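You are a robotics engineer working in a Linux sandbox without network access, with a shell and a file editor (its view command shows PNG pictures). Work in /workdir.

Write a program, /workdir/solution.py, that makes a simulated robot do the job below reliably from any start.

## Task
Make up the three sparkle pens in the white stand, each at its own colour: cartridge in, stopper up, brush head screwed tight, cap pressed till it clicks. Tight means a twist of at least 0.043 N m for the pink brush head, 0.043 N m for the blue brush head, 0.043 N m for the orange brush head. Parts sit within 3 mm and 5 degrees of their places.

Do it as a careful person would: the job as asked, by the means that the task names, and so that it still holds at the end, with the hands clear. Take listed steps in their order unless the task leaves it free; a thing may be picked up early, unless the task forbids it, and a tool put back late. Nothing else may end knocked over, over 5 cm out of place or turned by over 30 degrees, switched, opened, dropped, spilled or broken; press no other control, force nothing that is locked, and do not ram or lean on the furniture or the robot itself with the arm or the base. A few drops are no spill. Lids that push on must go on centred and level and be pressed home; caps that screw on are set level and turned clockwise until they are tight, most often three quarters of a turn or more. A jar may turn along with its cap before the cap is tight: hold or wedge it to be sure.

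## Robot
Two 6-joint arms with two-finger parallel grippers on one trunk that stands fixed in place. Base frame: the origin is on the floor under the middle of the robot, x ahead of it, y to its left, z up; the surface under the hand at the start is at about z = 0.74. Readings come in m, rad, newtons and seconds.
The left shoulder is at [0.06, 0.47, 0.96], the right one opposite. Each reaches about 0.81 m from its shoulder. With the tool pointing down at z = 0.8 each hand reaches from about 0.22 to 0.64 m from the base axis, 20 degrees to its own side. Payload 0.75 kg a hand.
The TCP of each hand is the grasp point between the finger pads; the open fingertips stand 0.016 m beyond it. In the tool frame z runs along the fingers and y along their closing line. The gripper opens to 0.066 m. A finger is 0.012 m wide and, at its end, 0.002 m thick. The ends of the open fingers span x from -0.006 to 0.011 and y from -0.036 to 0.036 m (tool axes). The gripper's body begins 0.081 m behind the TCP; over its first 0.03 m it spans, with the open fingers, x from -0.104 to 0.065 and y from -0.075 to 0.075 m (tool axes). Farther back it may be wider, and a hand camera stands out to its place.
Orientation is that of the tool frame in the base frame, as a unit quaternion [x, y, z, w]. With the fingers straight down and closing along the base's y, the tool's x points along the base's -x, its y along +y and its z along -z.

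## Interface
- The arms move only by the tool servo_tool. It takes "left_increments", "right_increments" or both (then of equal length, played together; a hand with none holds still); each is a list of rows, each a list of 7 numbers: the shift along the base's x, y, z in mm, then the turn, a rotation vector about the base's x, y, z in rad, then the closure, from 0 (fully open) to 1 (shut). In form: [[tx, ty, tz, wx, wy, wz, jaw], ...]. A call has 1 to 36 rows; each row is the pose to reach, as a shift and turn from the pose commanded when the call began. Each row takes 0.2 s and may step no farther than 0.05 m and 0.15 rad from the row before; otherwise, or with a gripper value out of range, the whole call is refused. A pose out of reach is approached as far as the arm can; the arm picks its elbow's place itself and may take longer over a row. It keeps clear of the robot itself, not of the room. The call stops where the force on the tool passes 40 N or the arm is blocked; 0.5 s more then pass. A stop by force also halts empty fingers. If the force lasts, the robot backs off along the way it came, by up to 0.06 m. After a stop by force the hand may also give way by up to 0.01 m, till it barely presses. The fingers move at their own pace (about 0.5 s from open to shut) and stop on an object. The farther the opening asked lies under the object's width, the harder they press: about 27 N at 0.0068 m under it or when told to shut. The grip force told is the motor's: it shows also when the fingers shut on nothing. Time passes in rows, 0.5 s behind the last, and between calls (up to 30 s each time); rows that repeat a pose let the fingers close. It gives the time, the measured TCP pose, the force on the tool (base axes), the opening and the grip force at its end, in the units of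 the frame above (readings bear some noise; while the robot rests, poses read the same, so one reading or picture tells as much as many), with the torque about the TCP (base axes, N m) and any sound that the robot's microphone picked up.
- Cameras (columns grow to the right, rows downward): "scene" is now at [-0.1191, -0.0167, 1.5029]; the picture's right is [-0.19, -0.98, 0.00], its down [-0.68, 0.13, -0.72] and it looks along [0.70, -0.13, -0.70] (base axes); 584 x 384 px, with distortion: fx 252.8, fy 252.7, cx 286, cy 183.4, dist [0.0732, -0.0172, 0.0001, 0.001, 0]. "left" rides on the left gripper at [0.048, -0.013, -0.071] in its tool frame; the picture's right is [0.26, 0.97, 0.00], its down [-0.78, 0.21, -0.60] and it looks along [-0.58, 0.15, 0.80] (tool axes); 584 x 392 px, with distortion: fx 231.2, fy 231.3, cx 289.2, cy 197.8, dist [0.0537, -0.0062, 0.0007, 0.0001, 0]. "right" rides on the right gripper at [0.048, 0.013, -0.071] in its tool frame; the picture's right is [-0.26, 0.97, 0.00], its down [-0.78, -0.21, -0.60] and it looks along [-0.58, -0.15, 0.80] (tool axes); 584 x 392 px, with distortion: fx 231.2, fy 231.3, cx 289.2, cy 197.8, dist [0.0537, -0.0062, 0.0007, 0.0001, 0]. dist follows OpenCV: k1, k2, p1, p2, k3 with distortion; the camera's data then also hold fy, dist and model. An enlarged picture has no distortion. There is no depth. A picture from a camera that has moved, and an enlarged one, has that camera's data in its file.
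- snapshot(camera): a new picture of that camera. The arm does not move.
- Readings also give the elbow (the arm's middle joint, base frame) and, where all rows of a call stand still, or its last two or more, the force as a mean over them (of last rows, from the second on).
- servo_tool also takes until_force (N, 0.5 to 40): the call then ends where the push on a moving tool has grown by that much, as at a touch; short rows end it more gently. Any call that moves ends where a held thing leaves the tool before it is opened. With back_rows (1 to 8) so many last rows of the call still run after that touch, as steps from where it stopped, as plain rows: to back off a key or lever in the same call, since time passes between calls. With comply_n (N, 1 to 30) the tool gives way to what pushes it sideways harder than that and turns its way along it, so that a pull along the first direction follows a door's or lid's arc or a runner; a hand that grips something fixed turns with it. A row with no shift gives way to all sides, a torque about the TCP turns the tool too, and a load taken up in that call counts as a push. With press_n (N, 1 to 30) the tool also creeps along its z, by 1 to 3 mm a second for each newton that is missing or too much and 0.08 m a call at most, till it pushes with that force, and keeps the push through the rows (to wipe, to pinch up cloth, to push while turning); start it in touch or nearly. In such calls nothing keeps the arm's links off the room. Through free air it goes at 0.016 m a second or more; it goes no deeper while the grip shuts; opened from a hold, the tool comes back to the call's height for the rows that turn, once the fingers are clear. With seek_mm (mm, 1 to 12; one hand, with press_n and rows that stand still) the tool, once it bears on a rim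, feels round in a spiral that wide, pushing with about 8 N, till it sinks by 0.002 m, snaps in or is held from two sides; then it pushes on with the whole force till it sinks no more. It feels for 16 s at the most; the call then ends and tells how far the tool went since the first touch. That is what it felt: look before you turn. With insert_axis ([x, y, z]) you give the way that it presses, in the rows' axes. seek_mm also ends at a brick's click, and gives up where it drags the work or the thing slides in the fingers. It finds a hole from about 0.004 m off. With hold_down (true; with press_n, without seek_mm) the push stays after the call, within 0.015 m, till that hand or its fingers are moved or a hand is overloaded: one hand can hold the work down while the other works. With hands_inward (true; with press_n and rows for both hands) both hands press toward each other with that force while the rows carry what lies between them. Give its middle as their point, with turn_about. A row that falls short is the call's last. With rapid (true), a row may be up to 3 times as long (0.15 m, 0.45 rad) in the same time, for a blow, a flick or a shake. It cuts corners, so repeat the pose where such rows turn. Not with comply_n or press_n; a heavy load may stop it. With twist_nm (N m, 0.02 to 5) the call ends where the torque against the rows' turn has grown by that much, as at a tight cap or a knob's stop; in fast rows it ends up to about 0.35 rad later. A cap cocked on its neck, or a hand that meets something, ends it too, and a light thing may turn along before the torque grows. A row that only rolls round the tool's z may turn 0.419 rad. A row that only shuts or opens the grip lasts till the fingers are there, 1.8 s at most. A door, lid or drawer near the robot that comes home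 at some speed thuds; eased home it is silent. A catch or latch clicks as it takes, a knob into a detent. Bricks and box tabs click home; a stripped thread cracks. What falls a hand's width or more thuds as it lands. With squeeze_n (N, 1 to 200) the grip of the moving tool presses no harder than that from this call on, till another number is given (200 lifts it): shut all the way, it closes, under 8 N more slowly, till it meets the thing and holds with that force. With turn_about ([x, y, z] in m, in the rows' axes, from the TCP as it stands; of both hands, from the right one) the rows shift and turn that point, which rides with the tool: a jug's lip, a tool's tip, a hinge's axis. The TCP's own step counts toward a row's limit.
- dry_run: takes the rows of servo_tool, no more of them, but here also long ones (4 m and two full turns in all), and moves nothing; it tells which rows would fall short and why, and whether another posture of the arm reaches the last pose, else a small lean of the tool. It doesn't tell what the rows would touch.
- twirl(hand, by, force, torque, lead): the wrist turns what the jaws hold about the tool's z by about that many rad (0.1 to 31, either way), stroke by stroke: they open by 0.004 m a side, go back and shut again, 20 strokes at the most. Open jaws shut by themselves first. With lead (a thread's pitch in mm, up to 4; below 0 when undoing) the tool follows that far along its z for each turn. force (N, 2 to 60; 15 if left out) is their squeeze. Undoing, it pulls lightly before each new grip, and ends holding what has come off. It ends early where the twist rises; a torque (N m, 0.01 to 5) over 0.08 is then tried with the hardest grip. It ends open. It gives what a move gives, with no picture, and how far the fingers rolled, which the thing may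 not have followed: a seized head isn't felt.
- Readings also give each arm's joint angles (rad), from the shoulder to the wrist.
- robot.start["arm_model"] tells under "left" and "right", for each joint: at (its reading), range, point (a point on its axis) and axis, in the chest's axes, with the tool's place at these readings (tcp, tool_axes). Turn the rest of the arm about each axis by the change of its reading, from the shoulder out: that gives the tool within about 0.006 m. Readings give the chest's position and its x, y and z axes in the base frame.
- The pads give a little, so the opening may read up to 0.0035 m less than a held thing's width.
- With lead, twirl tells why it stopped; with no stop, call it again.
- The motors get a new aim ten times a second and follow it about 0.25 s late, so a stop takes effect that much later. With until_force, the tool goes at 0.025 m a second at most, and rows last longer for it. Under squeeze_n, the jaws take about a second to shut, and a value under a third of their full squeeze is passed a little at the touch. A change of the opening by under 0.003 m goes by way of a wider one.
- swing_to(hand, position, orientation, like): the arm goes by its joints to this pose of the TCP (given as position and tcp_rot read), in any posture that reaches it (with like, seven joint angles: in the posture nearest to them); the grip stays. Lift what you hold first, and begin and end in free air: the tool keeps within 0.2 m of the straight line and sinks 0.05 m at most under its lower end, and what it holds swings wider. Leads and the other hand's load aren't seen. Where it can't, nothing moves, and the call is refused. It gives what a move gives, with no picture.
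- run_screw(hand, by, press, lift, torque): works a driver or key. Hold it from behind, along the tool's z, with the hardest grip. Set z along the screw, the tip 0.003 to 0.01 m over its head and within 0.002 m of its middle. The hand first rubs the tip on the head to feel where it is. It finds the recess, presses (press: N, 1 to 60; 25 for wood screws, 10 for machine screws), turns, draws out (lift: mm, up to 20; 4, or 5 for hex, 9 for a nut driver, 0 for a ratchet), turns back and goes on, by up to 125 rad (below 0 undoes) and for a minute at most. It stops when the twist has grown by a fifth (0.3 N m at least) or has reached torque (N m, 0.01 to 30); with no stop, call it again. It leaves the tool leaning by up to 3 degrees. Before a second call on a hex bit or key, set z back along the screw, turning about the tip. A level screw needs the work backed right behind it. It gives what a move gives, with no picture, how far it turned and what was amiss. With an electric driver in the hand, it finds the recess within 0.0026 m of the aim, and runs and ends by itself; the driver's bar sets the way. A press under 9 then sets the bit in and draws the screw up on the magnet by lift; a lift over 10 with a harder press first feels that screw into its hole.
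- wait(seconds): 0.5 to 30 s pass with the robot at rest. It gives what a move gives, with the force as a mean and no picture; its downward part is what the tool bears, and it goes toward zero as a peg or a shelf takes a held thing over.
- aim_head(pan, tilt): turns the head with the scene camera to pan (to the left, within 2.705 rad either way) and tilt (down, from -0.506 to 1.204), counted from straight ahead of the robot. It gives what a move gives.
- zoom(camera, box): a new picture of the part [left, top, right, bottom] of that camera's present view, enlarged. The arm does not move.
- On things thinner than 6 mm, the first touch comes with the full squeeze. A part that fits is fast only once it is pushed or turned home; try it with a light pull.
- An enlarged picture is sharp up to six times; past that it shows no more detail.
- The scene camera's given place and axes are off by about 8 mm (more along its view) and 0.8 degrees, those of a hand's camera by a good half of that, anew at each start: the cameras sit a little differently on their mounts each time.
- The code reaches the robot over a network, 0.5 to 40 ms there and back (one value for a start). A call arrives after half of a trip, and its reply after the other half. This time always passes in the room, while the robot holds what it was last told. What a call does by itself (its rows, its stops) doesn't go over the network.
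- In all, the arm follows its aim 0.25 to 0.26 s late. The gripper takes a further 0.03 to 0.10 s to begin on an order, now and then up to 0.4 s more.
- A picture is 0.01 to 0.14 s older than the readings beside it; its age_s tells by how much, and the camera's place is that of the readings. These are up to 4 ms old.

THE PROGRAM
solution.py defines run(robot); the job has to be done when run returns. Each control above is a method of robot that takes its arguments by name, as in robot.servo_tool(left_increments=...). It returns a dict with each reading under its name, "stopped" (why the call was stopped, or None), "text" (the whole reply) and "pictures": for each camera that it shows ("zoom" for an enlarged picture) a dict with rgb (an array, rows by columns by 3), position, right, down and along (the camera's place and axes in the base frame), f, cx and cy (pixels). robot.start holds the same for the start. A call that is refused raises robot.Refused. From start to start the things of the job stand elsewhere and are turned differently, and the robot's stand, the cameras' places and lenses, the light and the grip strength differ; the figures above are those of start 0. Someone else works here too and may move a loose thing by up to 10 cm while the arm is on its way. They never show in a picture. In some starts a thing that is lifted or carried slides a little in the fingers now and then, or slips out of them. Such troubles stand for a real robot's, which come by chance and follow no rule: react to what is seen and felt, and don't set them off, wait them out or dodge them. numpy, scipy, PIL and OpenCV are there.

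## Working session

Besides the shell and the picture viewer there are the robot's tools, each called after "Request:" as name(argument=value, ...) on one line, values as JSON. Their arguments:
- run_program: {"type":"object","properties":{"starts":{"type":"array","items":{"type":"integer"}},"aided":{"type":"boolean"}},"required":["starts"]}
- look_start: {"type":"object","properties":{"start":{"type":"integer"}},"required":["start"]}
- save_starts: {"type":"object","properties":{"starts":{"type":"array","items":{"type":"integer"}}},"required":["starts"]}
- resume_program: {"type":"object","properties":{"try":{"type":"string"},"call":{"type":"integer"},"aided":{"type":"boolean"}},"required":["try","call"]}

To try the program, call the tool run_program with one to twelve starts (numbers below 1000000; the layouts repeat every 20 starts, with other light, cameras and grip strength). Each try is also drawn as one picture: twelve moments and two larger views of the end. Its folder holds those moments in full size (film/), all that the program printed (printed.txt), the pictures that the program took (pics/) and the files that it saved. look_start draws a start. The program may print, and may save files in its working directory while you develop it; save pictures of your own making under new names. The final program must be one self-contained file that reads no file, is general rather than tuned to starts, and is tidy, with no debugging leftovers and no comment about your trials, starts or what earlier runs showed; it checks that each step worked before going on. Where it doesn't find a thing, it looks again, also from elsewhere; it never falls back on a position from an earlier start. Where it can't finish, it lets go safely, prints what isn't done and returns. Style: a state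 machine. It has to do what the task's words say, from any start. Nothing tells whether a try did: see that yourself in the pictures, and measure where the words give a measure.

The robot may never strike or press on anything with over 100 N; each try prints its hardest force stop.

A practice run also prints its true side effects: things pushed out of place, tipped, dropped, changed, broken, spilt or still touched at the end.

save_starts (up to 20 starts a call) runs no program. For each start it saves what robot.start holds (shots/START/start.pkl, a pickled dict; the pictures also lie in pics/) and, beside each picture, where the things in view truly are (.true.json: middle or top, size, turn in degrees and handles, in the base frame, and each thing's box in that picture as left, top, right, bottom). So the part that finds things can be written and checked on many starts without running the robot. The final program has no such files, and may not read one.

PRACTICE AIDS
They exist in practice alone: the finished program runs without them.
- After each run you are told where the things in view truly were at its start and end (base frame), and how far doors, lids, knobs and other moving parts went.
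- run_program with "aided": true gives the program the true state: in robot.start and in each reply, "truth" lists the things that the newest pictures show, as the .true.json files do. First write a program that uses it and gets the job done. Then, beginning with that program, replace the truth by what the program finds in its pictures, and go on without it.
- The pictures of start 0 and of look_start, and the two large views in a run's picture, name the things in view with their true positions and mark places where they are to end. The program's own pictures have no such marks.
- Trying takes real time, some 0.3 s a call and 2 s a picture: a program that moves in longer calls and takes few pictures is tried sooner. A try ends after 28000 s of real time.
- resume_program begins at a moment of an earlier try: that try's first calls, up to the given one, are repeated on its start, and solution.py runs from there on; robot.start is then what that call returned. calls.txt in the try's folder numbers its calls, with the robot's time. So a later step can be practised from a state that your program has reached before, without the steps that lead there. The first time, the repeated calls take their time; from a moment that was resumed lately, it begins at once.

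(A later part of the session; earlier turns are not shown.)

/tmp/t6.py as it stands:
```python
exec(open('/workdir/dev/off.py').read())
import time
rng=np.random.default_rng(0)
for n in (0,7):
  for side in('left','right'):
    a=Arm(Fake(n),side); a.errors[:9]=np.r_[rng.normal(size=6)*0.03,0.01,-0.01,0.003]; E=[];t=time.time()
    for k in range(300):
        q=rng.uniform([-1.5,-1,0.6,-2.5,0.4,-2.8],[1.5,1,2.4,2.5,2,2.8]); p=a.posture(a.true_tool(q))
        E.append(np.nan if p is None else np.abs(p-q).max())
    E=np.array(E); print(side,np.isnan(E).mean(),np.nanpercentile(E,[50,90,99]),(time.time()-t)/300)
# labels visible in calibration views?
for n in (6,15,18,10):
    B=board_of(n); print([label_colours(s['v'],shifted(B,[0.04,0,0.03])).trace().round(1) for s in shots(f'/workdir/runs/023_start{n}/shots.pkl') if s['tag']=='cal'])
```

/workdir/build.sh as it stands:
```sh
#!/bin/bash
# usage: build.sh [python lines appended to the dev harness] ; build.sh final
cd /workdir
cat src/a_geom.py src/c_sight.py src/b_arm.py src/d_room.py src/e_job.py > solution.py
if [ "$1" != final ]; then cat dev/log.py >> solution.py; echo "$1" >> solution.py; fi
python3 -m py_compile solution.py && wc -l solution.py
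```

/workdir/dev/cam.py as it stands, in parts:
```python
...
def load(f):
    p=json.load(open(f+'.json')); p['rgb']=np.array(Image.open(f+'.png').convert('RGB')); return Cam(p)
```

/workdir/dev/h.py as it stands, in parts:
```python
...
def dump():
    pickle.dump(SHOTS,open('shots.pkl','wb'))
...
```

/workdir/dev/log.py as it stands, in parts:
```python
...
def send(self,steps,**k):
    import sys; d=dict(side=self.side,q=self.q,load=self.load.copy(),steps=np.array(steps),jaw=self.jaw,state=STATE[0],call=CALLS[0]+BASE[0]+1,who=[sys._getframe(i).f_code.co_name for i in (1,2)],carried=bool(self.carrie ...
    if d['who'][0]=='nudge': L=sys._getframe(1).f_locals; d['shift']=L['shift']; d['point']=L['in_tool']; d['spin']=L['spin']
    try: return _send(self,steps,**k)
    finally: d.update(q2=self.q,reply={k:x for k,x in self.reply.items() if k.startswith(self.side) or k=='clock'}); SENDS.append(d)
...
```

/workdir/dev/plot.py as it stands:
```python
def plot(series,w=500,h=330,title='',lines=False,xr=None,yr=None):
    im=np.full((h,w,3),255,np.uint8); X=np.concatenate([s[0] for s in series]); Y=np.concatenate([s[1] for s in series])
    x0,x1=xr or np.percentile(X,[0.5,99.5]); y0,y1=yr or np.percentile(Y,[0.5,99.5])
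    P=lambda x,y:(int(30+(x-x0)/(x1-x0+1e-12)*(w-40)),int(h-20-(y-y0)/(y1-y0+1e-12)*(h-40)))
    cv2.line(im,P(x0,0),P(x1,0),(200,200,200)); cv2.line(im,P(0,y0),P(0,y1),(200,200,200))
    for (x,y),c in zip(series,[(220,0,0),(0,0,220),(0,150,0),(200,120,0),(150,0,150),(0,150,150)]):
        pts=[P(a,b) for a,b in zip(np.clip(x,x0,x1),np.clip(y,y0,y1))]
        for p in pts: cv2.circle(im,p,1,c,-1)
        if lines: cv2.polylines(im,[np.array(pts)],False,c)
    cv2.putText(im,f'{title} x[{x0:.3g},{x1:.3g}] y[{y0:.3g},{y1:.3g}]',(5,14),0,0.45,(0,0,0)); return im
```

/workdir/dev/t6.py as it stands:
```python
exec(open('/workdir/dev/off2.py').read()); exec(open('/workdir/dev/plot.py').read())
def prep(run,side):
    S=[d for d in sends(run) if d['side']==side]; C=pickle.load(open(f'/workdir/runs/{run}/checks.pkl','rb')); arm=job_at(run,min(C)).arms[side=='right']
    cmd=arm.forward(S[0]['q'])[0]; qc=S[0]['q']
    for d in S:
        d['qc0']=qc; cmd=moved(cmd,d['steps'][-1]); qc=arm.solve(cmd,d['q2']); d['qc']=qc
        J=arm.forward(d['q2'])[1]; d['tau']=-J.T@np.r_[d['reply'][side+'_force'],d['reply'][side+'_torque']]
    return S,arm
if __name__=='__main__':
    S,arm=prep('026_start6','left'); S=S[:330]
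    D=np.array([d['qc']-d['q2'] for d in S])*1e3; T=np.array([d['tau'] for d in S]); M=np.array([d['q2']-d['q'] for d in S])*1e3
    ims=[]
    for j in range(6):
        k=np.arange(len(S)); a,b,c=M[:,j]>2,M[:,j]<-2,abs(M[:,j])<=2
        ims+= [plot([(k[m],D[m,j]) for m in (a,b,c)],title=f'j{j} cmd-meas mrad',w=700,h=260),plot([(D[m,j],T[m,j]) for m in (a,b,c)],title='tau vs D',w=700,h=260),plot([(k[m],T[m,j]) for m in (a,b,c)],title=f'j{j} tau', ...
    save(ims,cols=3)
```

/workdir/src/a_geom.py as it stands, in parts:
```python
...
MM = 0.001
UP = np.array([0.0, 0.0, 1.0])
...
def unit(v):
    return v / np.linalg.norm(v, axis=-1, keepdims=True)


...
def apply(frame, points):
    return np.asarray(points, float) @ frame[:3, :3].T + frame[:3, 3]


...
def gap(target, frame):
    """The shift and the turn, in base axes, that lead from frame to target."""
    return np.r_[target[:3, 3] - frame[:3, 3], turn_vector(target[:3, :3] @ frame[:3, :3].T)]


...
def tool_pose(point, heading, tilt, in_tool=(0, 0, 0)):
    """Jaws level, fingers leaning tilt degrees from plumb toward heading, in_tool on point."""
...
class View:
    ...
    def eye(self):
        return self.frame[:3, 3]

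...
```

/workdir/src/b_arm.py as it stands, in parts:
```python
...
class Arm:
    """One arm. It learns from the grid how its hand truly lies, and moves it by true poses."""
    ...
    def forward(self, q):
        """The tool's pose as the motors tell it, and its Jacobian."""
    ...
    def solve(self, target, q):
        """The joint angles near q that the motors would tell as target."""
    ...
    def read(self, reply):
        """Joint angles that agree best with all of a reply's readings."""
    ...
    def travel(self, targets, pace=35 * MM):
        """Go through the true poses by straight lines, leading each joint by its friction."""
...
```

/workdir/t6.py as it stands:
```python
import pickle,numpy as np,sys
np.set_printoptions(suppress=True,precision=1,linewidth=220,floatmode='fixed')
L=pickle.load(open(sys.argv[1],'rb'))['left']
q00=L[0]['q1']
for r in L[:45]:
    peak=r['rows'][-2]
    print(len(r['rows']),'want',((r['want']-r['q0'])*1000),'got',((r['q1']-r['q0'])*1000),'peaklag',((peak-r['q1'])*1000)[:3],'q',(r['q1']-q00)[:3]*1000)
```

Request:
run_program(starts=[6])

```text
start 6: the program ran to its end; ended at 225 s after 237 calls; force stops 0; side effects: none; picture: runs/027_start6/film.png
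truly, at the start (base frame, m): pink pen barrel middle [0.47, 0.28, 0.797], turned -90.0 degrees; pink ink cartridge middle [0.34, 0.225, 0.793], turned -90.0 degrees; blue pen barrel middle [0.47, 0.225, 0.797], turned -76.0 degrees; blue ink cartridge middle [0.34, 0.335, 0.793], turned -90.0 degrees; orange pen barrel middle [0.47, 0.335, 0.797], turned -110.0 degrees; orange ink cartridge middle [0.34, 0.28, 0.793], turned -90.0 degrees; pink brush head middle [0.512, -0.261, 0.776], turned 164.0 degrees; pink brush cap middle [0.388, -0.158, 0.77], turned -50.0 degrees; blue brush head middle [0.431, -0.098, 0.776], turned 26.0 degrees; blue brush cap middle [0.351, -0.317, 0.748], turned -179.0 degrees; orange brush head middle [0.55, -0.159, 0.776], turned 91.0 degrees; orange brush cap middle [0.331, -0.118, 0.77], turned -42.0 degrees; pen stand middle [0.44, 0.07, 0.767], turned -90.0 degrees; black project board middle [0.4, 0.07, 0.756], turned -90.0 degrees; address label middle [0.526, 0.51, 0.815], turned -90.0 degrees; label feeder middle [0.566, 0.51, 0.777], turned -90.0 degrees
truly, at the end (base frame, m): pink pen barrel middle [0.47, 0.28, 0.797], turned -90.0 degrees; pink ink cartridge middle [0.34, 0.225, 0.793], turned -90.0 degrees; blue pen barrel middle [0.47, 0.225, 0.797], turned -76.0 degrees; blue ink cartridge middle [0.34, 0.335, 0.793], turned -90.0 degrees; orange pen barrel middle [0.47, 0.335, 0.797], turned -110.0 degrees; orange ink cartridge middle [0.34, 0.28, 0.793], turned -90.0 degrees; pink brush head middle [0.512, -0.261, 0.776], turned 164.0 degrees; pink brush cap middle [0.388, -0.158, 0.77], turned -50.0 degrees; blue brush head middle [0.431, -0.098, 0.776], turned 26.0 degrees; blue brush cap middle [0.351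, -0.317, 0.748], turned -179.0 degrees; orange brush head middle [0.55, -0.159, 0.776], turned 91.0 degrees; orange brush cap middle [0.331, -0.118, 0.77], turned -42.0 degrees; pen stand middle [0.44, 0.07, 0.767], turned -90.0 degrees; black project board middle [0.4, 0.07, 0.756], turned -90.0 degrees; sparkle pen leaflet middle [0.729, 0.011, 0.873], turned -90.0 degrees; address label middle [0.526, 0.51, 0.815], turned -90.0 degrees
```

```bash
cd /workdir && python3 - <<'EOF'
import pickle,numpy as np
R=pickle.load(open('runs/027_start6/R.pkl','rb'))
for k,x in R.items():
    x=np.array(x); j=int(k.split()[1][1]); print(k,' '.join('%.1f'%a for a in x[:,j]),'| others rms',np.sqrt((x**2).mean(0)).round(1))
EOF
```

```text
A j4 +0.6 0.3 0.0 0.0 0.1 0.2 8.4 0.1 -0.2 0.0 -0.4 -0.1 -1.2 0.1 -0.1 1.7 0.0 0.1 5.4 0.0 0.0 0.0 0.1 -0.1 0.0 0.5 9.9 -0.0 -0.0 -0.1 -0.6 | others rms [0.2 0.2 0.7 1.7 2.6 0.6]
A2 j4 -1.5 0.0 0.7 -0.1 0.1 0.2 -13.6 -0.1 1.9 -0.1 0.1 0.9 0.6 -10.4 -2.1 -2.0 2.6 -0.1 0.1 -0.1 0.2 | others rms [0.1 0.2 0.4 0.3 4.  0.8]
E j4 -0.6 wiggle -10.3 0.9 -5.7 4.5 -0.3 -8.4 4.4 -1.4 3.3 -3.5 -5.2 6.5 -1.7 0.6 -8.3 6.9 -7.3 -1.5 -0.6 4.1 | others rms [0.3 0.3 0.5 3.1 5.2 5.4]
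C j3 +1 0.0 0.0 2.0 2.5 -0.6 2.6 0.1 0.0 6.9 0.4 -0.0 0.1 6.5 0.0 0.0 0.0 -0.0 0.0 0.1 6.8 | others rms [0.2 0.3 0.5 2.8 1.7 0.9]
C2 j3 -1 wiggle 1.9 -2.9 1.4 -5.5 -1.7 2.6 -2.0 1.4 -6.9 1.1 -0.8 -2.2 -0.0 -1.5 -0.3 -2.0 -1.0 -0.3 0.2 -0.3 | others rms [0.2 0.3 0.8 2.5 4.5 4.8]
D j5 +1.5 1.4 3.8 0.1 -0.0 -0.3 0.0 0.0 3.6 1.9 1.3 0.0 -0.0 0.6 1.4 -0.0 -0.4 12.4 0.0 -0.0 0.0 -0.0 0.0 0.0 -0.0 | others rms [0.1 0.3 0.3 0.7 0.8 2.8]
B j2 +0.6 2.1 -0.2 0.3 0.2 0.9 -0.1 0.0 0.2 0.2 0.0 0.3 -0.2 0.2 0.7 0.5 0.3 -0.2 -0.2 -0.6 0.0 -0.2 0.0 0.6 1.2 | others rms [0.2 0.2 0.6 0.3 2.8 0.2]
B2 j2 -1.5 wiggle 0.1 0.7 0.6 -0.8 0.2 -1.3 -0.3 -0.8 -0.4 -1.9 -2.6 -1.6 -1.5 -0.9 -0.4 -1.9 -0.5 -0.8 -2.7 -0.6 -3.1 -0.6 0.2 -5.2 | others rms [0.4 0.3 1.7 3.3 3.4 6.1]
F j1 -2 wiggle 2.4 -0.1 0.3 -0.1 0.1 -0.3 -0.1 -0.1 -0.2 -0.3 -0.4 -0.2 -1.3 -0.2 -5.6 0.3 -2.1 -2.0 -0.8 -0.4 -0.6 -6.5 -0.8 -0.7 | others rms [0.3 2.  0.6 2.9 3.4 4.8]
G j0 -1 wiggle 0.7 0.2 -0.1 0.3 -0.4 0.2 0.3 -0.4 -0.1 -0.2 -0.3 -3.7 -0.4 -0.4 -0.7 -1.7 0.6 -0.3 -2.3 -2.1 -0.2 0.1 -0.1 -3.9 | others rms [1.4 0.4 0.6 2.4 3.6 4.2]
```

```bash
cd /workdir && cat > dev/x1.py <<'EOF'
def run(robot):
    arm=Arm(robot,'left')
    arm.travel([tool_pose(np.array([0.43,0.10,0.93]),-60,22)])
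    R={}
    def go(g,rows=1):
        f=arm.forward(arm.q)[0]; q=arm.q; J=arm.forward(q)[1]
        arm.send([g*k/rows for k in range(1,rows+1)]); q1=arm.q
        r=arm.robot.wait(seconds=1.0); arm.read(r)
        return np.r_[np.linalg.solve(J,g)*1e3,(q1-q)*1e3,(arm.q-q1)*1e3,gap(arm.forward(arm.q)[0],f)*1e3,r['left_force'],r['left_torque'],J.T@np.r_[r['left_force'],r['left_torque']]]
    def step(dq,rows=1): return go(gap(arm.forward(arm.q+dq)[0],arm.forward(arm.q)[0]),rows)
    E=np.eye(6)*1e-3
    step(E[4]*30,3); R['A j4 +1']=[step(E[4]) for _ in range(30)]
    go(-E[2]*20,4); R['Z -0.3']=[go(-E[2]*0.3) for _ in range(24)]
    R['Z -1.5']=[go(-E[2]*1.5) for _ in range(12)]
    R['Z -4']=[go(-E[2]*4) for _ in range(8)]
    pickle.dump(R,open('R.pkl','wb'))
EOF
./build.sh "$(cat dev/x1.py)"
```

```text
1673 solution.py
```

Request:
run_program(starts=[6])

```text
start 6: the program ran to its end; ended at 177 s after 153 calls; force stops 0; side effects: none; picture: runs/028_start6/film.png
truly, at the start (base frame, m): pink pen barrel middle [0.47, 0.28, 0.797], turned -90.0 degrees; pink ink cartridge middle [0.34, 0.225, 0.793], turned -90.0 degrees; blue pen barrel middle [0.47, 0.225, 0.797], turned -76.0 degrees; blue ink cartridge middle [0.34, 0.335, 0.793], turned -90.0 degrees; orange pen barrel middle [0.47, 0.335, 0.797], turned -110.0 degrees; orange ink cartridge middle [0.34, 0.28, 0.793], turned -90.0 degrees; pink brush head middle [0.512, -0.261, 0.776], turned 164.0 degrees; pink brush cap middle [0.388, -0.158, 0.77], turned -50.0 degrees; blue brush head middle [0.431, -0.098, 0.776], turned 26.0 degrees; blue brush cap middle [0.351, -0.317, 0.748], turned -179.0 degrees; orange brush head middle [0.55, -0.159, 0.776], turned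 91.0 degrees; orange brush cap middle [0.331, -0.118, 0.77], turned -42.0 degrees; pen stand middle [0.44, 0.07, 0.767], turned -90.0 degrees; black project board middle [0.4, 0.07, 0.756], turned -90.0 degrees; address label middle [0.526, 0.51, 0.815], turned -90.0 degrees; label feeder middle [0.566, 0.51, 0.777], turned -90.0 degrees
truly, at the end (base frame, m): pink pen barrel middle [0.47, 0.28, 0.797], turned -90.0 degrees; pink ink cartridge middle [0.34, 0.225, 0.793], turned -90.0 degrees; blue pen barrel middle [0.47, 0.225, 0.797], turned -76.0 degrees; blue ink cartridge middle [0.34, 0.335, 0.793], turned -90.0 degrees; orange pen barrel middle [0.47, 0.335, 0.797], turned -110.0 degrees; orange ink cartridge middle [0.34, 0.28, 0.793], turned -90.0 degrees; pink brush head middle [0.512, -0.261, 0.776], turned 164.0 degrees; pink brush cap middle [0.388, -0.158, 0.77], turned -50.0 degrees; blue brush head middle [0.431, -0.098, 0.776], turned 26.0 degrees; blue brush cap middle [0.351, -0.317, 0.748], turned -179.0 degrees; orange brush head middle [0.55, -0.159, 0.776], turned 91.0 degrees; orange brush cap middle [0.331, -0.118, 0.77], turned -42.0 degrees; pen stand middle [0.44, 0.07, 0.767], turned -90.0 degrees; black project board middle [0.4, 0.07, 0.756], turned -90.0 degrees; sparkle pen leaflet middle [0.729, 0.011, 0.873], turned -90.0 degrees; address label middle [0.526, 0.51, 0.815], turned -90.0 degrees
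```

```bash
cd /workdir && python3 - <<'EOF'
import pickle,numpy as np
R=pickle.load(open('runs/028_start6/R.pkl','rb'))
f=lambda v,p=1:' '.join(('%5.'+str(p)+'f')%a for a in v)
for k,x in R.items():
    print(k,'ask',f(x[0][:6]),' cols: made j1 j2 j3 j4 | late j2 j4 | dz | F | T')
    for r in x: print(f(r[7:11]),'|',f(r[[14,16]]),'|',f(r[20:21]),'|',f(r[24:27]),'|',f(r[27:30],2))
EOF
```

```text
A j4 +1 ask  -0.0  -0.0   0.0  -0.0   1.0   0.0  cols: made j1 j2 j3 j4 | late j2 j4 | dz | F | T
  0.1  -0.2  -0.0  -0.1 |   0.1  -0.6 |   0.0 |  -2.4   2.7   0.3 | -0.06 -0.07  0.00
  0.1  -0.2   0.0   0.4 |   0.2   0.0 |  -0.1 |  -0.5   0.2   0.7 | -0.01 -0.05 -0.06
 -0.1  -0.5   0.3   5.4 |  -1.0   3.9 |  -0.2 |  -2.7   2.6  -0.8 | -0.05 -0.03  0.02
 -0.1  -0.2  -0.0  -0.0 |  -0.4  -0.1 |   0.2 |  -3.0   2.5  -1.0 | -0.03 -0.01  0.01
  0.1  -0.5  -0.1   0.3 |  -0.2  -0.1 |   0.1 |  -1.9   1.4  -0.7 | -0.01  0.02  0.03
  0.1  -0.1  -0.1  -0.6 |  -0.3   0.3 |  -0.0 |  -1.5   1.6   1.8 |  0.04  0.08  0.00
 -0.0   0.1   0.3  -2.0 |   0.1   0.5 |  -0.1 |   2.3  -1.8   0.9 |  0.04  0.12  0.01
  0.0   0.4   0.0  -0.4 |   0.2   0.0 |  -0.2 |   0.5  -0.9   0.9 |  0.04  0.04 -0.02
 -0.3   0.7   0.6   2.3 |  -0.9   1.6 |  -0.2 |  -0.9   1.0   1.0 | -0.06 -0.03  0.04
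  0.0   0.0   0.0   0.0 |   0.0  -0.1 |  -0.1 |  -1.7   1.5  -0.3 | -0.07  0.01  0.01
  0.0   0.0   0.0   0.0 |   0.1  -0.3 |  -0.4 |   1.3  -0.5   0.7 | -0.03  0.03  0.03
  0.0   0.0   0.0   0.0 |   0.0  -0.1 |  -0.1 |  -0.2   0.7   0.3 | -0.05  0.02 -0.03
  0.0   0.0   0.0   0.0 |   0.0  -0.1 |  -0.1 |   0.0   0.9  -0.1 |  0.01  0.03 -0.02
 -0.4   0.3  -0.7   3.1 |  -0.1   0.0 |  -0.1 |  -1.0   0.4  -0.3 | -0.12 -0.06  0.03
  0.1   0.2   0.0   0.0 |   0.1   0.6 |  -0.1 |   0.0   0.4   0.2 | -0.12 -0.04  0.03
  0.2   0.0  -0.0  -0.1 |   0.2   0.1 |  -0.1 |   0.0   0.4  -0.7 | -0.07 -0.02  0.00
  0.0   0.0   0.0   0.0 |   0.2   0.5 |  -0.2 |   3.4  -3.0  -0.6 | -0.07  0.02  0.01
  0.2  -0.4  -0.9   5.4 |   0.4   0.1 |  -0.4 |  -0.2  -0.6   0.1 | -0.06 -0.02  0.01
 -0.1   0.2  -0.0   0.1 |   0.0   0.0 |  -0.0 |   0.3   0.3   0.2 | -0.04 -0.04 -0.01
  0.2   0.0  -0.0  -0.1 |   0.7  -0.8 |  -0.2 |   0.8  -1.0  -0.5 |  0.08  0.07  0.01
 -0.1   0.2   0.0   0.1 |   0.0  -0.1 |  -0.1 |   0.0   0.0   0.8 |  0.03  0.06 -0.04
  0.2   0.0  -0.0  -0.1 |   0.0   0.0 |  -0.1 |   0.7   0.7   0.3 |  0.02  0.05 -0.03
  0.5  -0.7   0.3   0.1 |   0.1   0.1 |  -0.0 |   0.6   0.9  -0.3 | -0.01  0.00 -0.01
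 -0.2   0.6  -0.9   6.5 |  -0.2  -0.1 |  -0.5 |  -1.8   2.5  -0.2 | -0.01 -0.02 -0.01
  0.1  -0.4   0.0  -0.1 |  -0.8   0.6 |   0.1 |  -2.9   1.3   0.3 | -0.01  0.00  0.01
  0.1  -0.4  -0.0   0.1 |  -0.2  -0.1 |   0.1 |  -1.5   1.1   0.4 | -0.04 -0.04 -0.06
  0.0   0.0   0.0   0.0 |  -0.4  -0.1 |   0.1 |  -2.1   1.8  -1.0 | -0.03 -0.03  0.00
  0.0   0.0   0.0   0.0 |   0.2   0.0 |  -0.1 |   0.7  -0.1   0.1 |  0.00 -0.01 -0.03
  0.0   0.0   0.0   0.0 |   0.2   0.1 |  -0.0 |   0.6  -0.1  -0.1 |  0.01  0.03 -0.02
  0.2   0.0  -0.0  -0.1 |   0.0   0.0 |  -0.1 |   0.4   0.7  -0.6 |  0.00 -0.02  0.02
Z -0.3 ask   0.0   0.4   0.4   0.1  -0.8  -0.2  cols: made j1 j2 j3 j4 | late j2 j4 | dz | F | T
  0.5  -0.1   1.2  -0.2 |   1.2  -0.7 |  -0.6 |   0.2  -0.5   2.4 |  0.09  0.05  0.01
  0.3  -0.2   0.1   0.3 |   0.6  -0.1 |  -0.5 |   0.8  -1.6   2.6 |  0.06  0.07 -0.03
  0.1   0.4  -0.0   0.0 |   0.5   0.3 |  -0.5 |   1.3  -0.4   1.0 |  0.07  0.08  0.01
 -0.1   2.6   0.0  -2.5 |   0.6   0.0 |  -1.0 |   1.7  -1.1   2.0 |  0.07  0.04  0.02
 -0.1   0.8   0.0  -0.8 |   0.3   0.5 |  -0.5 |  -0.3  -1.6   1.1 |  0.08  0.03  0.04
  0.2   0.2  -0.1  -0.1 |   0.4   0.0 |  -0.4 |  -1.3  -0.1   1.1 |  0.03  0.06  0.02
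  0.2   0.0  -0.0  -0.1 |   1.2  -2.6 |  -0.2 |   0.2  -0.5   1.2 |  0.02  0.07 -0.03
  0.3  -0.1  -0.0  -0.2 |   0.7  -0.9 |  -0.4 |   0.0   0.6   1.1 |  0.03  0.06 -0.05
  0.4  -0.3  -0.1  -0.3 |   0.2   0.0 |  -0.2 |  -2.3   1.4   1.1 |  0.02  0.08 -0.02
  0.3  -0.1   0.0  -0.2 |   0.0  -0.1 |  -0.2 |  -2.6   1.3   0.2 |  0.02  0.02 -0.02
  0.3  -0.1   0.0  -0.2 |   0.4  -0.2 |  -0.5 |   0.0   0.6   1.3 |  0.05  0.08  0.00
  0.5  -0.5   0.1   0.1 |   0.2  -0.1 |  -0.3 |  -0.7   0.5   1.7 |  0.03  0.11  0.03
  0.2   1.2   0.4  -4.5 |   0.6  -0.1 |  -0.6 |   1.7  -1.3   1.6 |  0.04  0.05  0.01
 -0.1   0.4  -0.4   0.0 |   0.6   0.2 |  -0.4 |   1.6  -1.7   0.3 |  0.01  0.03  0.03
 -0.0   0.0   0.1  -0.0 |   0.4   0.0 |  -0.2 |   1.6   0.5   1.5 |  0.05  0.03  0.04
 -0.2   3.5   0.1  -4.0 |   0.4  -0.1 |  -1.1 |   1.9  -1.4   1.2 |  0.06  0.05  0.01
  0.2   0.1  -0.1  -0.6 |   0.4   0.9 |  -0.0 |  -0.7   1.2   2.2 |  0.10  0.06  0.03
  0.2   0.0  -0.0   0.4 |   0.4  -0.6 |  -0.4 |   0.1  -0.7   2.3 |  0.08  0.06  0.04
  0.1   0.2  -0.3  -0.0 |  -0.2  -0.5 |  -0.5 |  -0.5   1.1   1.5 |  0.03  0.07  0.01
 -0.1   0.5  -0.1  -0.6 |   0.2  -0.1 |  -0.3 |  -0.2   0.0   1.3 |  0.04  0.05 -0.01
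  0.2   0.0   0.1  -1.5 |   0.0  -0.1 |  -0.2 |  -1.0   0.3   0.3 |  0.06  0.03  0.04
  0.3  -0.5  -0.0  -0.3 |   0.6  -1.4 |  -0.2 |  -0.6   0.6   1.3 |  0.02  0.04 -0.02
  0.2   0.1   0.3   0.1 |   0.7  -0.9 |  -0.3 |  -0.4   0.0   1.5 |  0.08  0.06 -0.03
  0.1   0.2   0.0   0.0 |   0.4  -0.1 |  -0.4 |   0.1  -0.4   2.6 |  0.05  0.07 -0.01
Z -1.5 ask   0.0   2.1   2.1   0.6  -4.1  -1.0  cols: made j1 j2 j3 j4 | late j2 j4 | dz | F | T
  0.8  -0.1  -0.2  -5.2 |   0.7  -1.2 |  -0.6 |   0.0  -0.1   1.6 |  0.04 -0.02  0.02
  0.1   0.2  -0.1  -2.0 |   1.0  -0.2 |  -0.2 |  -0.5   0.1   1.9 |  0.09  0.06  0.01
  2.6   0.2   0.4  -3.5 |  -0.1   0.6 |  -1.6 |  -0.4   0.1   2.5 |  0.06  0.07  0.04
  0.3   1.4   1.8  -3.6 |   0.7  -0.1 |  -0.9 |  -0.2   0.1   1.3 |  0.06  0.02  0.05
  1.6   0.2   0.2  -3.5 |   1.0  -0.3 |  -1.1 |  -0.4  -0.6   3.5 |  0.06  0.08  0.06
  4.9  -0.3  -0.0  -2.8 |   1.1  -1.4 |  -2.7 |   1.0  -0.9   1.4 |  0.10  0.05  0.03
  0.8   2.2   1.2  -4.1 |   0.9  -0.3 |  -1.3 |  -0.1  -0.5   2.6 |  0.06  0.08  0.01
  1.1   2.4   0.4  -5.2 |   0.3   0.3 |  -1.5 |   0.9   0.1   2.0 |  0.09  0.05 -0.03
  2.7  -0.2   0.5  -2.5 |   0.6  -0.8 |  -1.5 |   0.5   0.7   2.1 |  0.05  0.06  0.03
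  0.8   0.1  -0.1   0.1 |   1.9  -2.1 |  -1.0 |   0.4  -0.2   1.8 |  0.09  0.05  0.01
  1.0   1.6   2.3  -5.0 |   0.6  -0.1 |  -1.1 |   0.3  -0.6   1.6 |  0.09  0.06  0.02
  0.4   6.9   1.6  -7.3 |   0.3   0.7 |  -2.5 |  -0.5  -0.5   2.4 |  0.07  0.05  0.04
Z -4 ask   0.0   6.0   4.8   1.9 -10.6  -2.8  cols: made j1 j2 j3 j4 | late j2 j4 | dz | F | T
  4.3   2.8   1.3  -9.2 |   0.7  -0.0 |  -3.0 |   1.3  -0.5   2.2 |  0.12  0.04  0.02
  6.6   2.5   1.9 -11.1 |   0.4   0.0 |  -3.9 |   0.4  -0.5   1.5 |  0.07  0.08  0.01
  6.0   1.6   2.3  -7.7 |   1.0  -0.9 |  -3.6 |   0.5  -1.0   2.4 |  0.04  0.07  0.05
  5.9   2.7   1.7  -8.5 |   1.1  -0.2 |  -4.0 |  -0.4  -1.0   2.0 |  0.04  0.07  0.01
  5.2   4.8   1.9 -11.9 |   0.3  -0.2 |  -3.9 |   0.2  -1.0   2.3 |  0.07  0.06  0.05
  6.1   3.7   3.0 -10.6 |   0.3   0.3 |  -4.0 |   0.3  -0.8   2.3 |  0.08  0.08  0.01
  3.7   3.5   1.7  -7.4 |   0.4  -0.7 |  -3.2 |   1.5  -0.7   2.9 |  0.08  0.06  0.00
  7.1   4.2   1.4 -11.4 |   1.0  -1.4 |  -4.7 |   0.2  -0.3   2.1 |  0.06  0.02  0.05
```

```bash
cd /workdir && cat > dev/t9.py <<'EOF'
exec(open('/workdir/dev/t6.py').read().split("if __name__")[0])
rows=[]; SW={}
for run in ('026_start6','026_start15','026_start18'):
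  for side in ('left','right'):
    S,arm=prep(run,side); n=0; sw=[[] for j in range(6)]
    for p,d in zip(S,S[1:]):
        n=n+1 if d['who'][1]=='lower' and d['who'][0]=='nudge' else 0
        if n and d['reply'][side+'_force'][2]<3.6 and d['state'] in('pick','insert','screw'):
            a,b=arm.forward(d['q'])[0],arm.forward(d['q2'])[0]; got=apply(b,d['point'])-apply(a,d['point'])
            r=unit((a[:3,3]-arm.points[0])*[1,1,0]); B=np.array([r,np.cross(UP,r),UP])
            if got[2]<0.5*d['shift'][2] or n<3: rows.append([n,np.linalg.norm(d['point'])/MM,*(B@d['shift']/MM),*(B@got/MM)])
        A,M,P=d['qc']-d['qc0'],d['q2']-d['q'],p['q2']-p['q']
        if d['who'][0]=='nudge' and p['who'][0]=='nudge' and abs(d['reply'][side+'_force'][2])<3.6 and abs(p['reply'][side+'_force'][2])<3.6:
            for j in range(6):
                if abs(M[j])>2e-3 and abs(P[j])>2e-3 and M[j]*P[j]<0: sw[j].append((A[j]-M[j])*np.sign(M[j])*500)
    print(run,side,' '.join('%.1f±%.1f(%d)'%(np.median(x),np.std(x),len(x)) if x else '-' for x in sw))
R=np.array(rows)
for n in (1,2,3,4):
  for lo,hi in ((0,3),(3,6),(6,11)):
    x=R[(np.minimum(R[:,0],4)==n)&(-R[:,4]>=lo)&(-R[:,4]<hi)]
    if len(x)>8:
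        out=[]
        for k in (0,1):
            c=np.polyfit(x[:,2+k],x[:,5+k],1); out.append('gain %.2f bias %.2f sd %.2f'%(*c,np.std(x[:,5+k]-np.polyval(c,x[:,2+k]))))
        print(n,(lo,hi),len(x),'radial',out[0],'| tang',out[1],'| z ratio %.2f'%(x[:,7].mean()/x[:,4].mean()))
EOF
python3 dev/t9.py
```

```text
026_start6 left 4.5±1.4(5) 5.3±11.1(10) 7.3±6.9(69) -0.8±5.4(25) 1.8±6.2(95) 4.2±6.1(36)
026_start6 right 4.1±2.1(5) - 8.1±5.3(28) 1.5±2.7(12) 2.8±2.4(27) 5.2±3.3(16)
026_start15 left 4.1±0.5(16) - 8.4±3.6(38) 0.7±1.9(14) 2.8±3.6(39) 4.9±2.2(23)
026_start15 right 4.0±0.9(15) - 8.4±2.3(36) 1.0±6.7(21) 1.9±1.7(53) 4.8±6.9(28)
026_start18 left 5.2±0.5(5) 3.7±5.1(6) 7.6±2.8(38) 0.2±2.2(20) 2.9±1.9(42) 3.6±2.1(27)
026_start18 right 4.7±0.4(2) - 7.5±1.9(11) 5.8±0.0(1) 3.0±0.9(6) 4.5±1.6(7)
1 (0, 3) 49 radial gain 0.99 bias 0.96 sd 1.10 | tang gain 0.44 bias -0.04 sd 0.46 | z ratio 0.44
1 (3, 6) 57 radial gain 1.72 bias 0.73 sd 1.44 | tang gain 0.93 bias 0.16 sd 0.61 | z ratio 0.83
1 (6, 11) 49 radial gain 2.02 bias 1.01 sd 1.23 | tang gain 0.21 bias -0.07 sd 0.67 | z ratio 0.83
2 (0, 3) 39 radial gain 1.24 bias 0.51 sd 1.12 | tang gain 0.33 bias -0.00 sd 0.38 | z ratio 0.79
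2 (3, 6) 56 radial gain 1.07 bias -0.07 sd 0.86 | tang gain 0.05 bias -0.05 sd 0.58 | z ratio 0.90
2 (6, 11) 49 radial gain 0.99 bias -0.02 sd 0.79 | tang gain 0.66 bias 0.09 sd 0.51 | z ratio 0.96
3 (0, 3) 19 radial gain 0.61 bias -0.29 sd 0.45 | tang gain 0.49 bias -0.03 sd 0.58 | z ratio 1.01
3 (3, 6) 40 radial gain 1.16 bias -0.18 sd 0.65 | tang gain 0.51 bias 0.07 sd 0.59 | z ratio 0.97
3 (6, 11) 45 radial gain 1.22 bias 0.06 sd 0.56 | tang gain 0.84 bias 0.20 sd 0.51 | z ratio 0.99
4 (0, 3) 164 radial gain 0.10 bias -0.34 sd 0.60 | tang gain 0.26 bias 0.01 sd 0.38 | z ratio 1.15
4 (3, 6) 34 radial gain 1.23 bias -0.05 sd 0.53 | tang gain 0.53 bias -0.05 sd 0.53 | z ratio 0.97
4 (6, 11) 101 radial gain 1.62 bias 0.01 sd 0.50 | tang gain 0.61 bias 0.12 sd 0.47 | z ratio 0.99
```

```bash
cd /workdir && f(){ grep -v "stock\|pano\|stops so far" runs/$1/log.txt | cut -c1-170; }; f 026_start6 | grep -B12 -A14 "hand on the other arm" | grep -v "^   !!" | head -34; echo ....; f 026_start6 | grep -B9 "EXC.*limit at 40" | grep -v "^   !!"; echo; echo 15 ....; f 026_start15 | grep -B14 "EXC.*limit at 43" | grep -v "^   !!"
```

```text
   settle True n2 miss[ 0.8 -0.1  0.8] rot[ 0.3  0.4 -0.1]
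   fit#70 measure_place [432.7  70.8 782.1] ax[0. 0.] h0.1 d[0.  0.1 0. ] share 0.82 len 89
   fit#71 measure_hold [431.9 120.2 806.9] ax[-0.3  0.3] h-0.6 d[-0.2  0.2  0.3] share 0.71 len 177
[784 t=788 r=663] insert ('pink', 'barrel')
   settle False n6 miss[ 0.5 -0.7  1.9] rot[-0.2 -0.7  0.1]
   lower True n3 miss[-0.2 -0.4  0.1] F[1.3, 0.3, 1.2]
   settle True n0 miss[-0.2 -0.4 -0.9] rot[ 0.5  0.2 -0.5]
   lower False n7 miss[-1.3  3.7 -9.9] F[-0.1, -2.9, 8.0]
   EXC Trouble('it does not go in')
[801 t=803 r=675] recover ('pink', 'barrel')
   settle False n4 miss[-36.5 -26.5 -14.6] rot[-1.3  1.3 -3.6]
   lower False n3 miss[-34.7 -26.4 -30. ] F[1.1, 17.2, 2.1]
   EXC Trouble('the left arm was stopped: stopped in row 6 (left hand): the arm was blocked (hand on the other arm); the commanded pose is now the measured one')
[814 t=818 r=685] recover ('pink', 'barrel')
[816 t=821 r=686] survey ('pink', 'barrel')
[825 t=832 r=695] examine ('pink', 'barrel')
   fit#72 refine [338.1  10.6 752. ] ax[0.2 0.5] h-0.8 d[5.2 0.5 0. ] share 0.01 len 2
   fit#73 refine [338.3  13.5 752. ] ax[0.2 0.5] h31.9 d[ 5.4  3.4 -0. ] share 0.18 len 46
   fit#74 refine [337.9  11.4 752. ] ax[0.1 0.6] h40.6 d[ 4.9  1.3 -0. ] share 0.11 len 27
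   EXC Trouble('it is not where it was seen')
[833 t=846 r=704] recover ('pink', 'barrel')
[835 t=850 r=705] survey ('pink', 'barrel')
[843 t=855 r=712] examine ('pink', 'barrel')
   fit#75 refine [336.4   7.8 752. ] ax[0.1 0.5] h-0.4 d[ 3.4 -2.3  0. ] share 0.00 len 0
   fit#76 refine [337.7  13.1 752. ] ax[0.2 0.5] h33.1 d[4.7 3.  0. ] share 0.04 len 9
   fit#77 refine [336.    9.2 752. ] ax[0.2 0.4] h41.5 d[ 3.  -0.9 -0. ] share 0.02 len 5
   EXC Trouble('it is not where it was seen')
....
   settle True n4 miss[-0.2  0.1  0.3] rot[0.3 0.1 0.5]
   lower True n4 miss[-0.4 -0.3  0.3] F[-0.7, 0.4, 1.6]
   settle True n5 miss[-0.  -0.   0.2] rot[-0.4 -0.4  0.4]
   lower False n6 miss[-1.9  1.2 -9.2] F[2.8, -0.7, 3.8]
   EXC Trouble('it does not go in')
[1027 t=1047 r=899] recover ('pink', 'barrel')
   settle False n4 miss[-35.6 -24.9 -15.3] rot[-0.9  1.7 -3. ]
   lower False n3 miss[-35.5 -25.  -30.8] F[4.7, 12.9, 1.6]
[1040 t=1061 r=911] survey ('pink', 'barrel')
   EXC Trouble('the left arm was stopped: stopped in row 3 (left hand): the force on the tool passed its limit at 40 N (the readings are from after the stop); the command

15 ....
   fit#65 inspect [384.6 -33.7 772.7] ax[ 0.  -0.1] h-1.5 d[-0.2  0.2  0.2] share 0.69 len 40
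[777 t=822 r=722] survey ('pink', 'cartridge')
[792 t=834 r=737] examine ('pink', 'head')
   fit#66 refine [ 434.  -460.2  749.6] ax[-17.3 -54.6] h-107.6 d[ 2.5 -0.4  0.4] share 0.77 len 157
   fit#67 refine [ 434.  -460.2  749.6] ax[-17.3 -54.6] h-107.6 d[ 3.4 -0.1  0.4] share 0.77 len 157
   fit#68 refine [ 434.  -460.2  749.6] ax[-17.3 -54.6] h-107.6 d[0.6 0.4 0.4] share 0.77 len 157
[800 t=848 r=749] choose_grasp ('pink', 'head')
   plan 22.4 right h-108 t-40 -> h-16 t50 aside=False
[800 t=848 r=750] approach ('pink', 'head')
   fit#69 refine [ 434.4 -459.2  749.7] ax[-17.4 -54.6] h-107.7 d[0.4 1.  0.1] share 0.87 len 90
[806 t=864 r=759] pick ('pink', 'head')
   settle True n0 miss[-0.4  0.4 -0.9] rot[ 0.  -0.3 -0.1]
   lower False n11 miss[-1.2  1.8 -1.7] F[1.2, -4.4, 13.2]
   settle False n6 miss[-1.4  2.  -1.4] rot[-0.1  0.6  1. ]
   EXC Trouble('the right arm was stopped: stopped in row 1 (right hand): the force on the tool passed its limit at 43 N (the readings are from after the stop); the comma
```

```bash
cd /workdir && f(){ grep -v "stock\|pano\|stops so far" runs/$1/log.txt | cut -c1-150; }; f 026_start18 | awk '/choose_grasp \(.pink., .head/{f=1} f' | head -42; f 026_start15 | awk '/screw \(.orange/{f=1} f' | grep -v "shut\|^   !!" | head -34
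```

```text
[755 t=811 r=681] choose_grasp ('pink', 'head')
   plan 27.8 right h-75 t30 -> h60 t30 aside=False
[755 t=811 r=682] approach ('pink', 'head')
   fit#57 refine [ 530.3 -227.9  752. ] ax[ 0. -0.] h0.0 d[-0.8 -0.   0. ] share 0.76 len 75
[762 t=827 r=690] pick ('pink', 'head')
   settle True n2 miss[-0.2 -0.2 -0.2] rot[-0.1  0.1  0.1]
   lower True n4 miss[-0.3 -0.7  0.1] F[0.9, 0.2, 1.5]
   settle True n2 miss[0.4 0.  0.2] rot[ 0.6 -0.4 -0.1]
   shut 17.1 17.3N
[776 t=842 r=699] align ('pink', 'head')
   watch 2 h-60 t29 0.28
   settle True n3 miss[0.4 0.5 1.6] rot[ 0.4 -0.1 -0.6]
   fit#58 measure_place [451.5  71.5 758. ] ax[0.2 0. ] h62.0 d[0.2 0.2 0. ] share 0.81 len 134
   fit#59 measure_hold [452.2  70.6 872.9] ax[-0.4  0.4] h135.3 d[1.1 0.6 1.8] share 0.62 len 102
[787 t=859 r=714] insert ('pink', 'head')
   settle True n3 miss[0.6 0.3 0.9] rot[-0.3  0.3 -0.3]
   lower False n5 miss[-0.5 -0.5 -7. ] F[-5.9, -7.3, -1.3]
   settle False n12 miss[0.  0.1 1. ] rot[-0.4  0.1 -0.3]
   lower False n9 miss[-0.6 -0.6 -1.2] F[6.0, 7.4, 2.2]
[818 t=886 r=737] inspect ('pink', 'head')
   watch 2 h-60 t29 0.27
   fit#60 inspect [451.6  71.2 845.1] ax[0.2 0.3] h134.7 d[-0.3 -0.3  0.1] share 0.68 len 134
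[822 t=886 r=742] screw ('pink', 'head')
   strokes left h0 t25 h-90 t25
   settle True n0 miss[-0.  -0.7 -0.4] rot[-0.2 -0.2  0.1]
   lower True n5 miss[ 0.1  0.3 -0.5] F[1.1, -0.5, 2.2]
   settle True n0 miss[ 0.1  0.3 -0.5] rot[ 0.5  0.4 -0.3]
   shut 17.1 17.6N
   torque [-0.01, -0.25, 0.09] [-3.8, 3.3, 0.5] 0.0171
   settle True n2 miss[0.  1.3 1. ] rot[-0.6 -0.1  0.3]
   shut 17.3 17.8N
   torque [-0.01, -0.26, 0.08] [-4.8, 2.8, -0.9] 0.0174
   settle True n3 miss[ 0.6  0.5 -0.1] rot[-0.7 -0.9  0.6]
   shut 17.1 17.5N
   torque [0.0, -0.31, 0.07] [-4.1, 3.4, 0.7] 0.0171
   settle True n3 miss[-0.  -0.1 -0.4] rot[-0.8 -0.2  0.4]
   shut 17.5 16.9N
   torque [-0.04, -0.29, 0.08] [-3.5, 3.1, 0.0] 0.0175
   settle True n4 miss[-0.1  0.2 -0.1] rot[-1.2 -0.7  0.2]
   shut 17.5 17.5N
   torque [0.02, -0.28, 0.09] [-2.7, 2.2, 0.4] 0.0176
   settle True n4 miss[-0.4 -0.6 -0.9] rot[-0.8 -0.6  0.2]
[1466 t=1934 r=1702] screw ('orange', 'head')
   strokes right h90 t20 h0 t20
   settle True n1 miss[0.4 0.3 0.7] rot[-0.3  0.2 -0.1]
   lower True n5 miss[-0.5  0.3  0.1] F[1.0, 1.4, 2.6]
   settle True n0 miss[-0.5  0.3  0.1] rot[-0.1  0.3  0.5]
   torque [0.05, 0.02, 0.06] [-2.1, -3.3, 0.4] 0.0176
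   settle True n3 miss[0.3 0.1 0.8] rot[0.2 0.1 0.2]
   torque [0.19, 0.05, 0.07] [-3.3, -4.1, 0.3] 0.0175
   settle False n5 miss[-0.5 -1.5 -1.1] rot[-0.1 -1.8  0.2]
   torque [0.08, -0.03, -0.05] [-3.2, -4.6, 1.9] 0.0175
   settle True n3 miss[ 0.2  0.5 -0.1] rot[ 0.3 -0.3 -0.1]
   torque [0.15, 0.08, 0.1] [-2.2, -2.7, 0.9] 0.0175
   settle False n5 miss[-0.4 -0.  -0.2] rot[ 0.3 -0.3 -0.3]
   torque [0.12, 0.05, 0.08] [-3.9, -5.3, 0.9] 0.0175
   settle True n4 miss[-0.5 -0.4 -0.5] rot[-0.5 -1.7 -0. ]
   torque [0.25, -0.02, 0.07] [-2.8, -2.7, 0.6] 0.0174
   settle True n2 miss[-0.1 -0.5 -0. ] rot[ 0.7 -1.1 -0.1]
   torque [0.13, 0.01, 0.09] [-3.7, -3.2, 0.4] 0.0174
   settle True n4 miss[0.9 0.3 0.8] rot[ 0.4 -0.8 -0.3]
   torque [0.22, 0.04, 0.05] [-3.6, -4.0, -0.6] 0.0176
   settle False n5 miss[-0.   0.7  0.3] rot[-0.5 -1.5  0.1]
   torque [0.05, 0.08, 0.04] [-2.8, -4.7, 5.6] 0.0174
   settle True n4 miss[0.5 0.4 0.2] rot[ 0.8 -1.  -0.7]
   torque [0.19, 0.12, 0.11] [-4.1, -4.5, 0.3] 0.0174
   settle True n4 miss[ 0.2  0.4 -0. ] rot[ 0.5 -0.6 -0.3]
   torque [0.06, 0.02, 0.06] [-1.9, -4.9, -0.4] 0.014
   settle True n4 miss[-0.6  0.7  0.1] rot[ 0.4 -0.6 -0.5]
   EXC Trouble('the right arm was stopped: stopped in row 19 (right hand): the held thing left the tool; the commanded pose is now the measured one')
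[1576 t=2130 r=1885] recover ('orange', 'head')
[1578 t=2133 r=1888] survey ('orange', 'head')
[1580 t=2140 r=1892] inspect ('orange', 'head')
   watch 2 h-30 t29 0.19
   fit#90 inspect [ 381.6 -134.6  840.9] ax[0.4 0. ] h-31.3 d[-1.   0.7 -3.8] share 0.55 len 55
[1586 t=2148 r=1904] screw ('orange', 'head')
```

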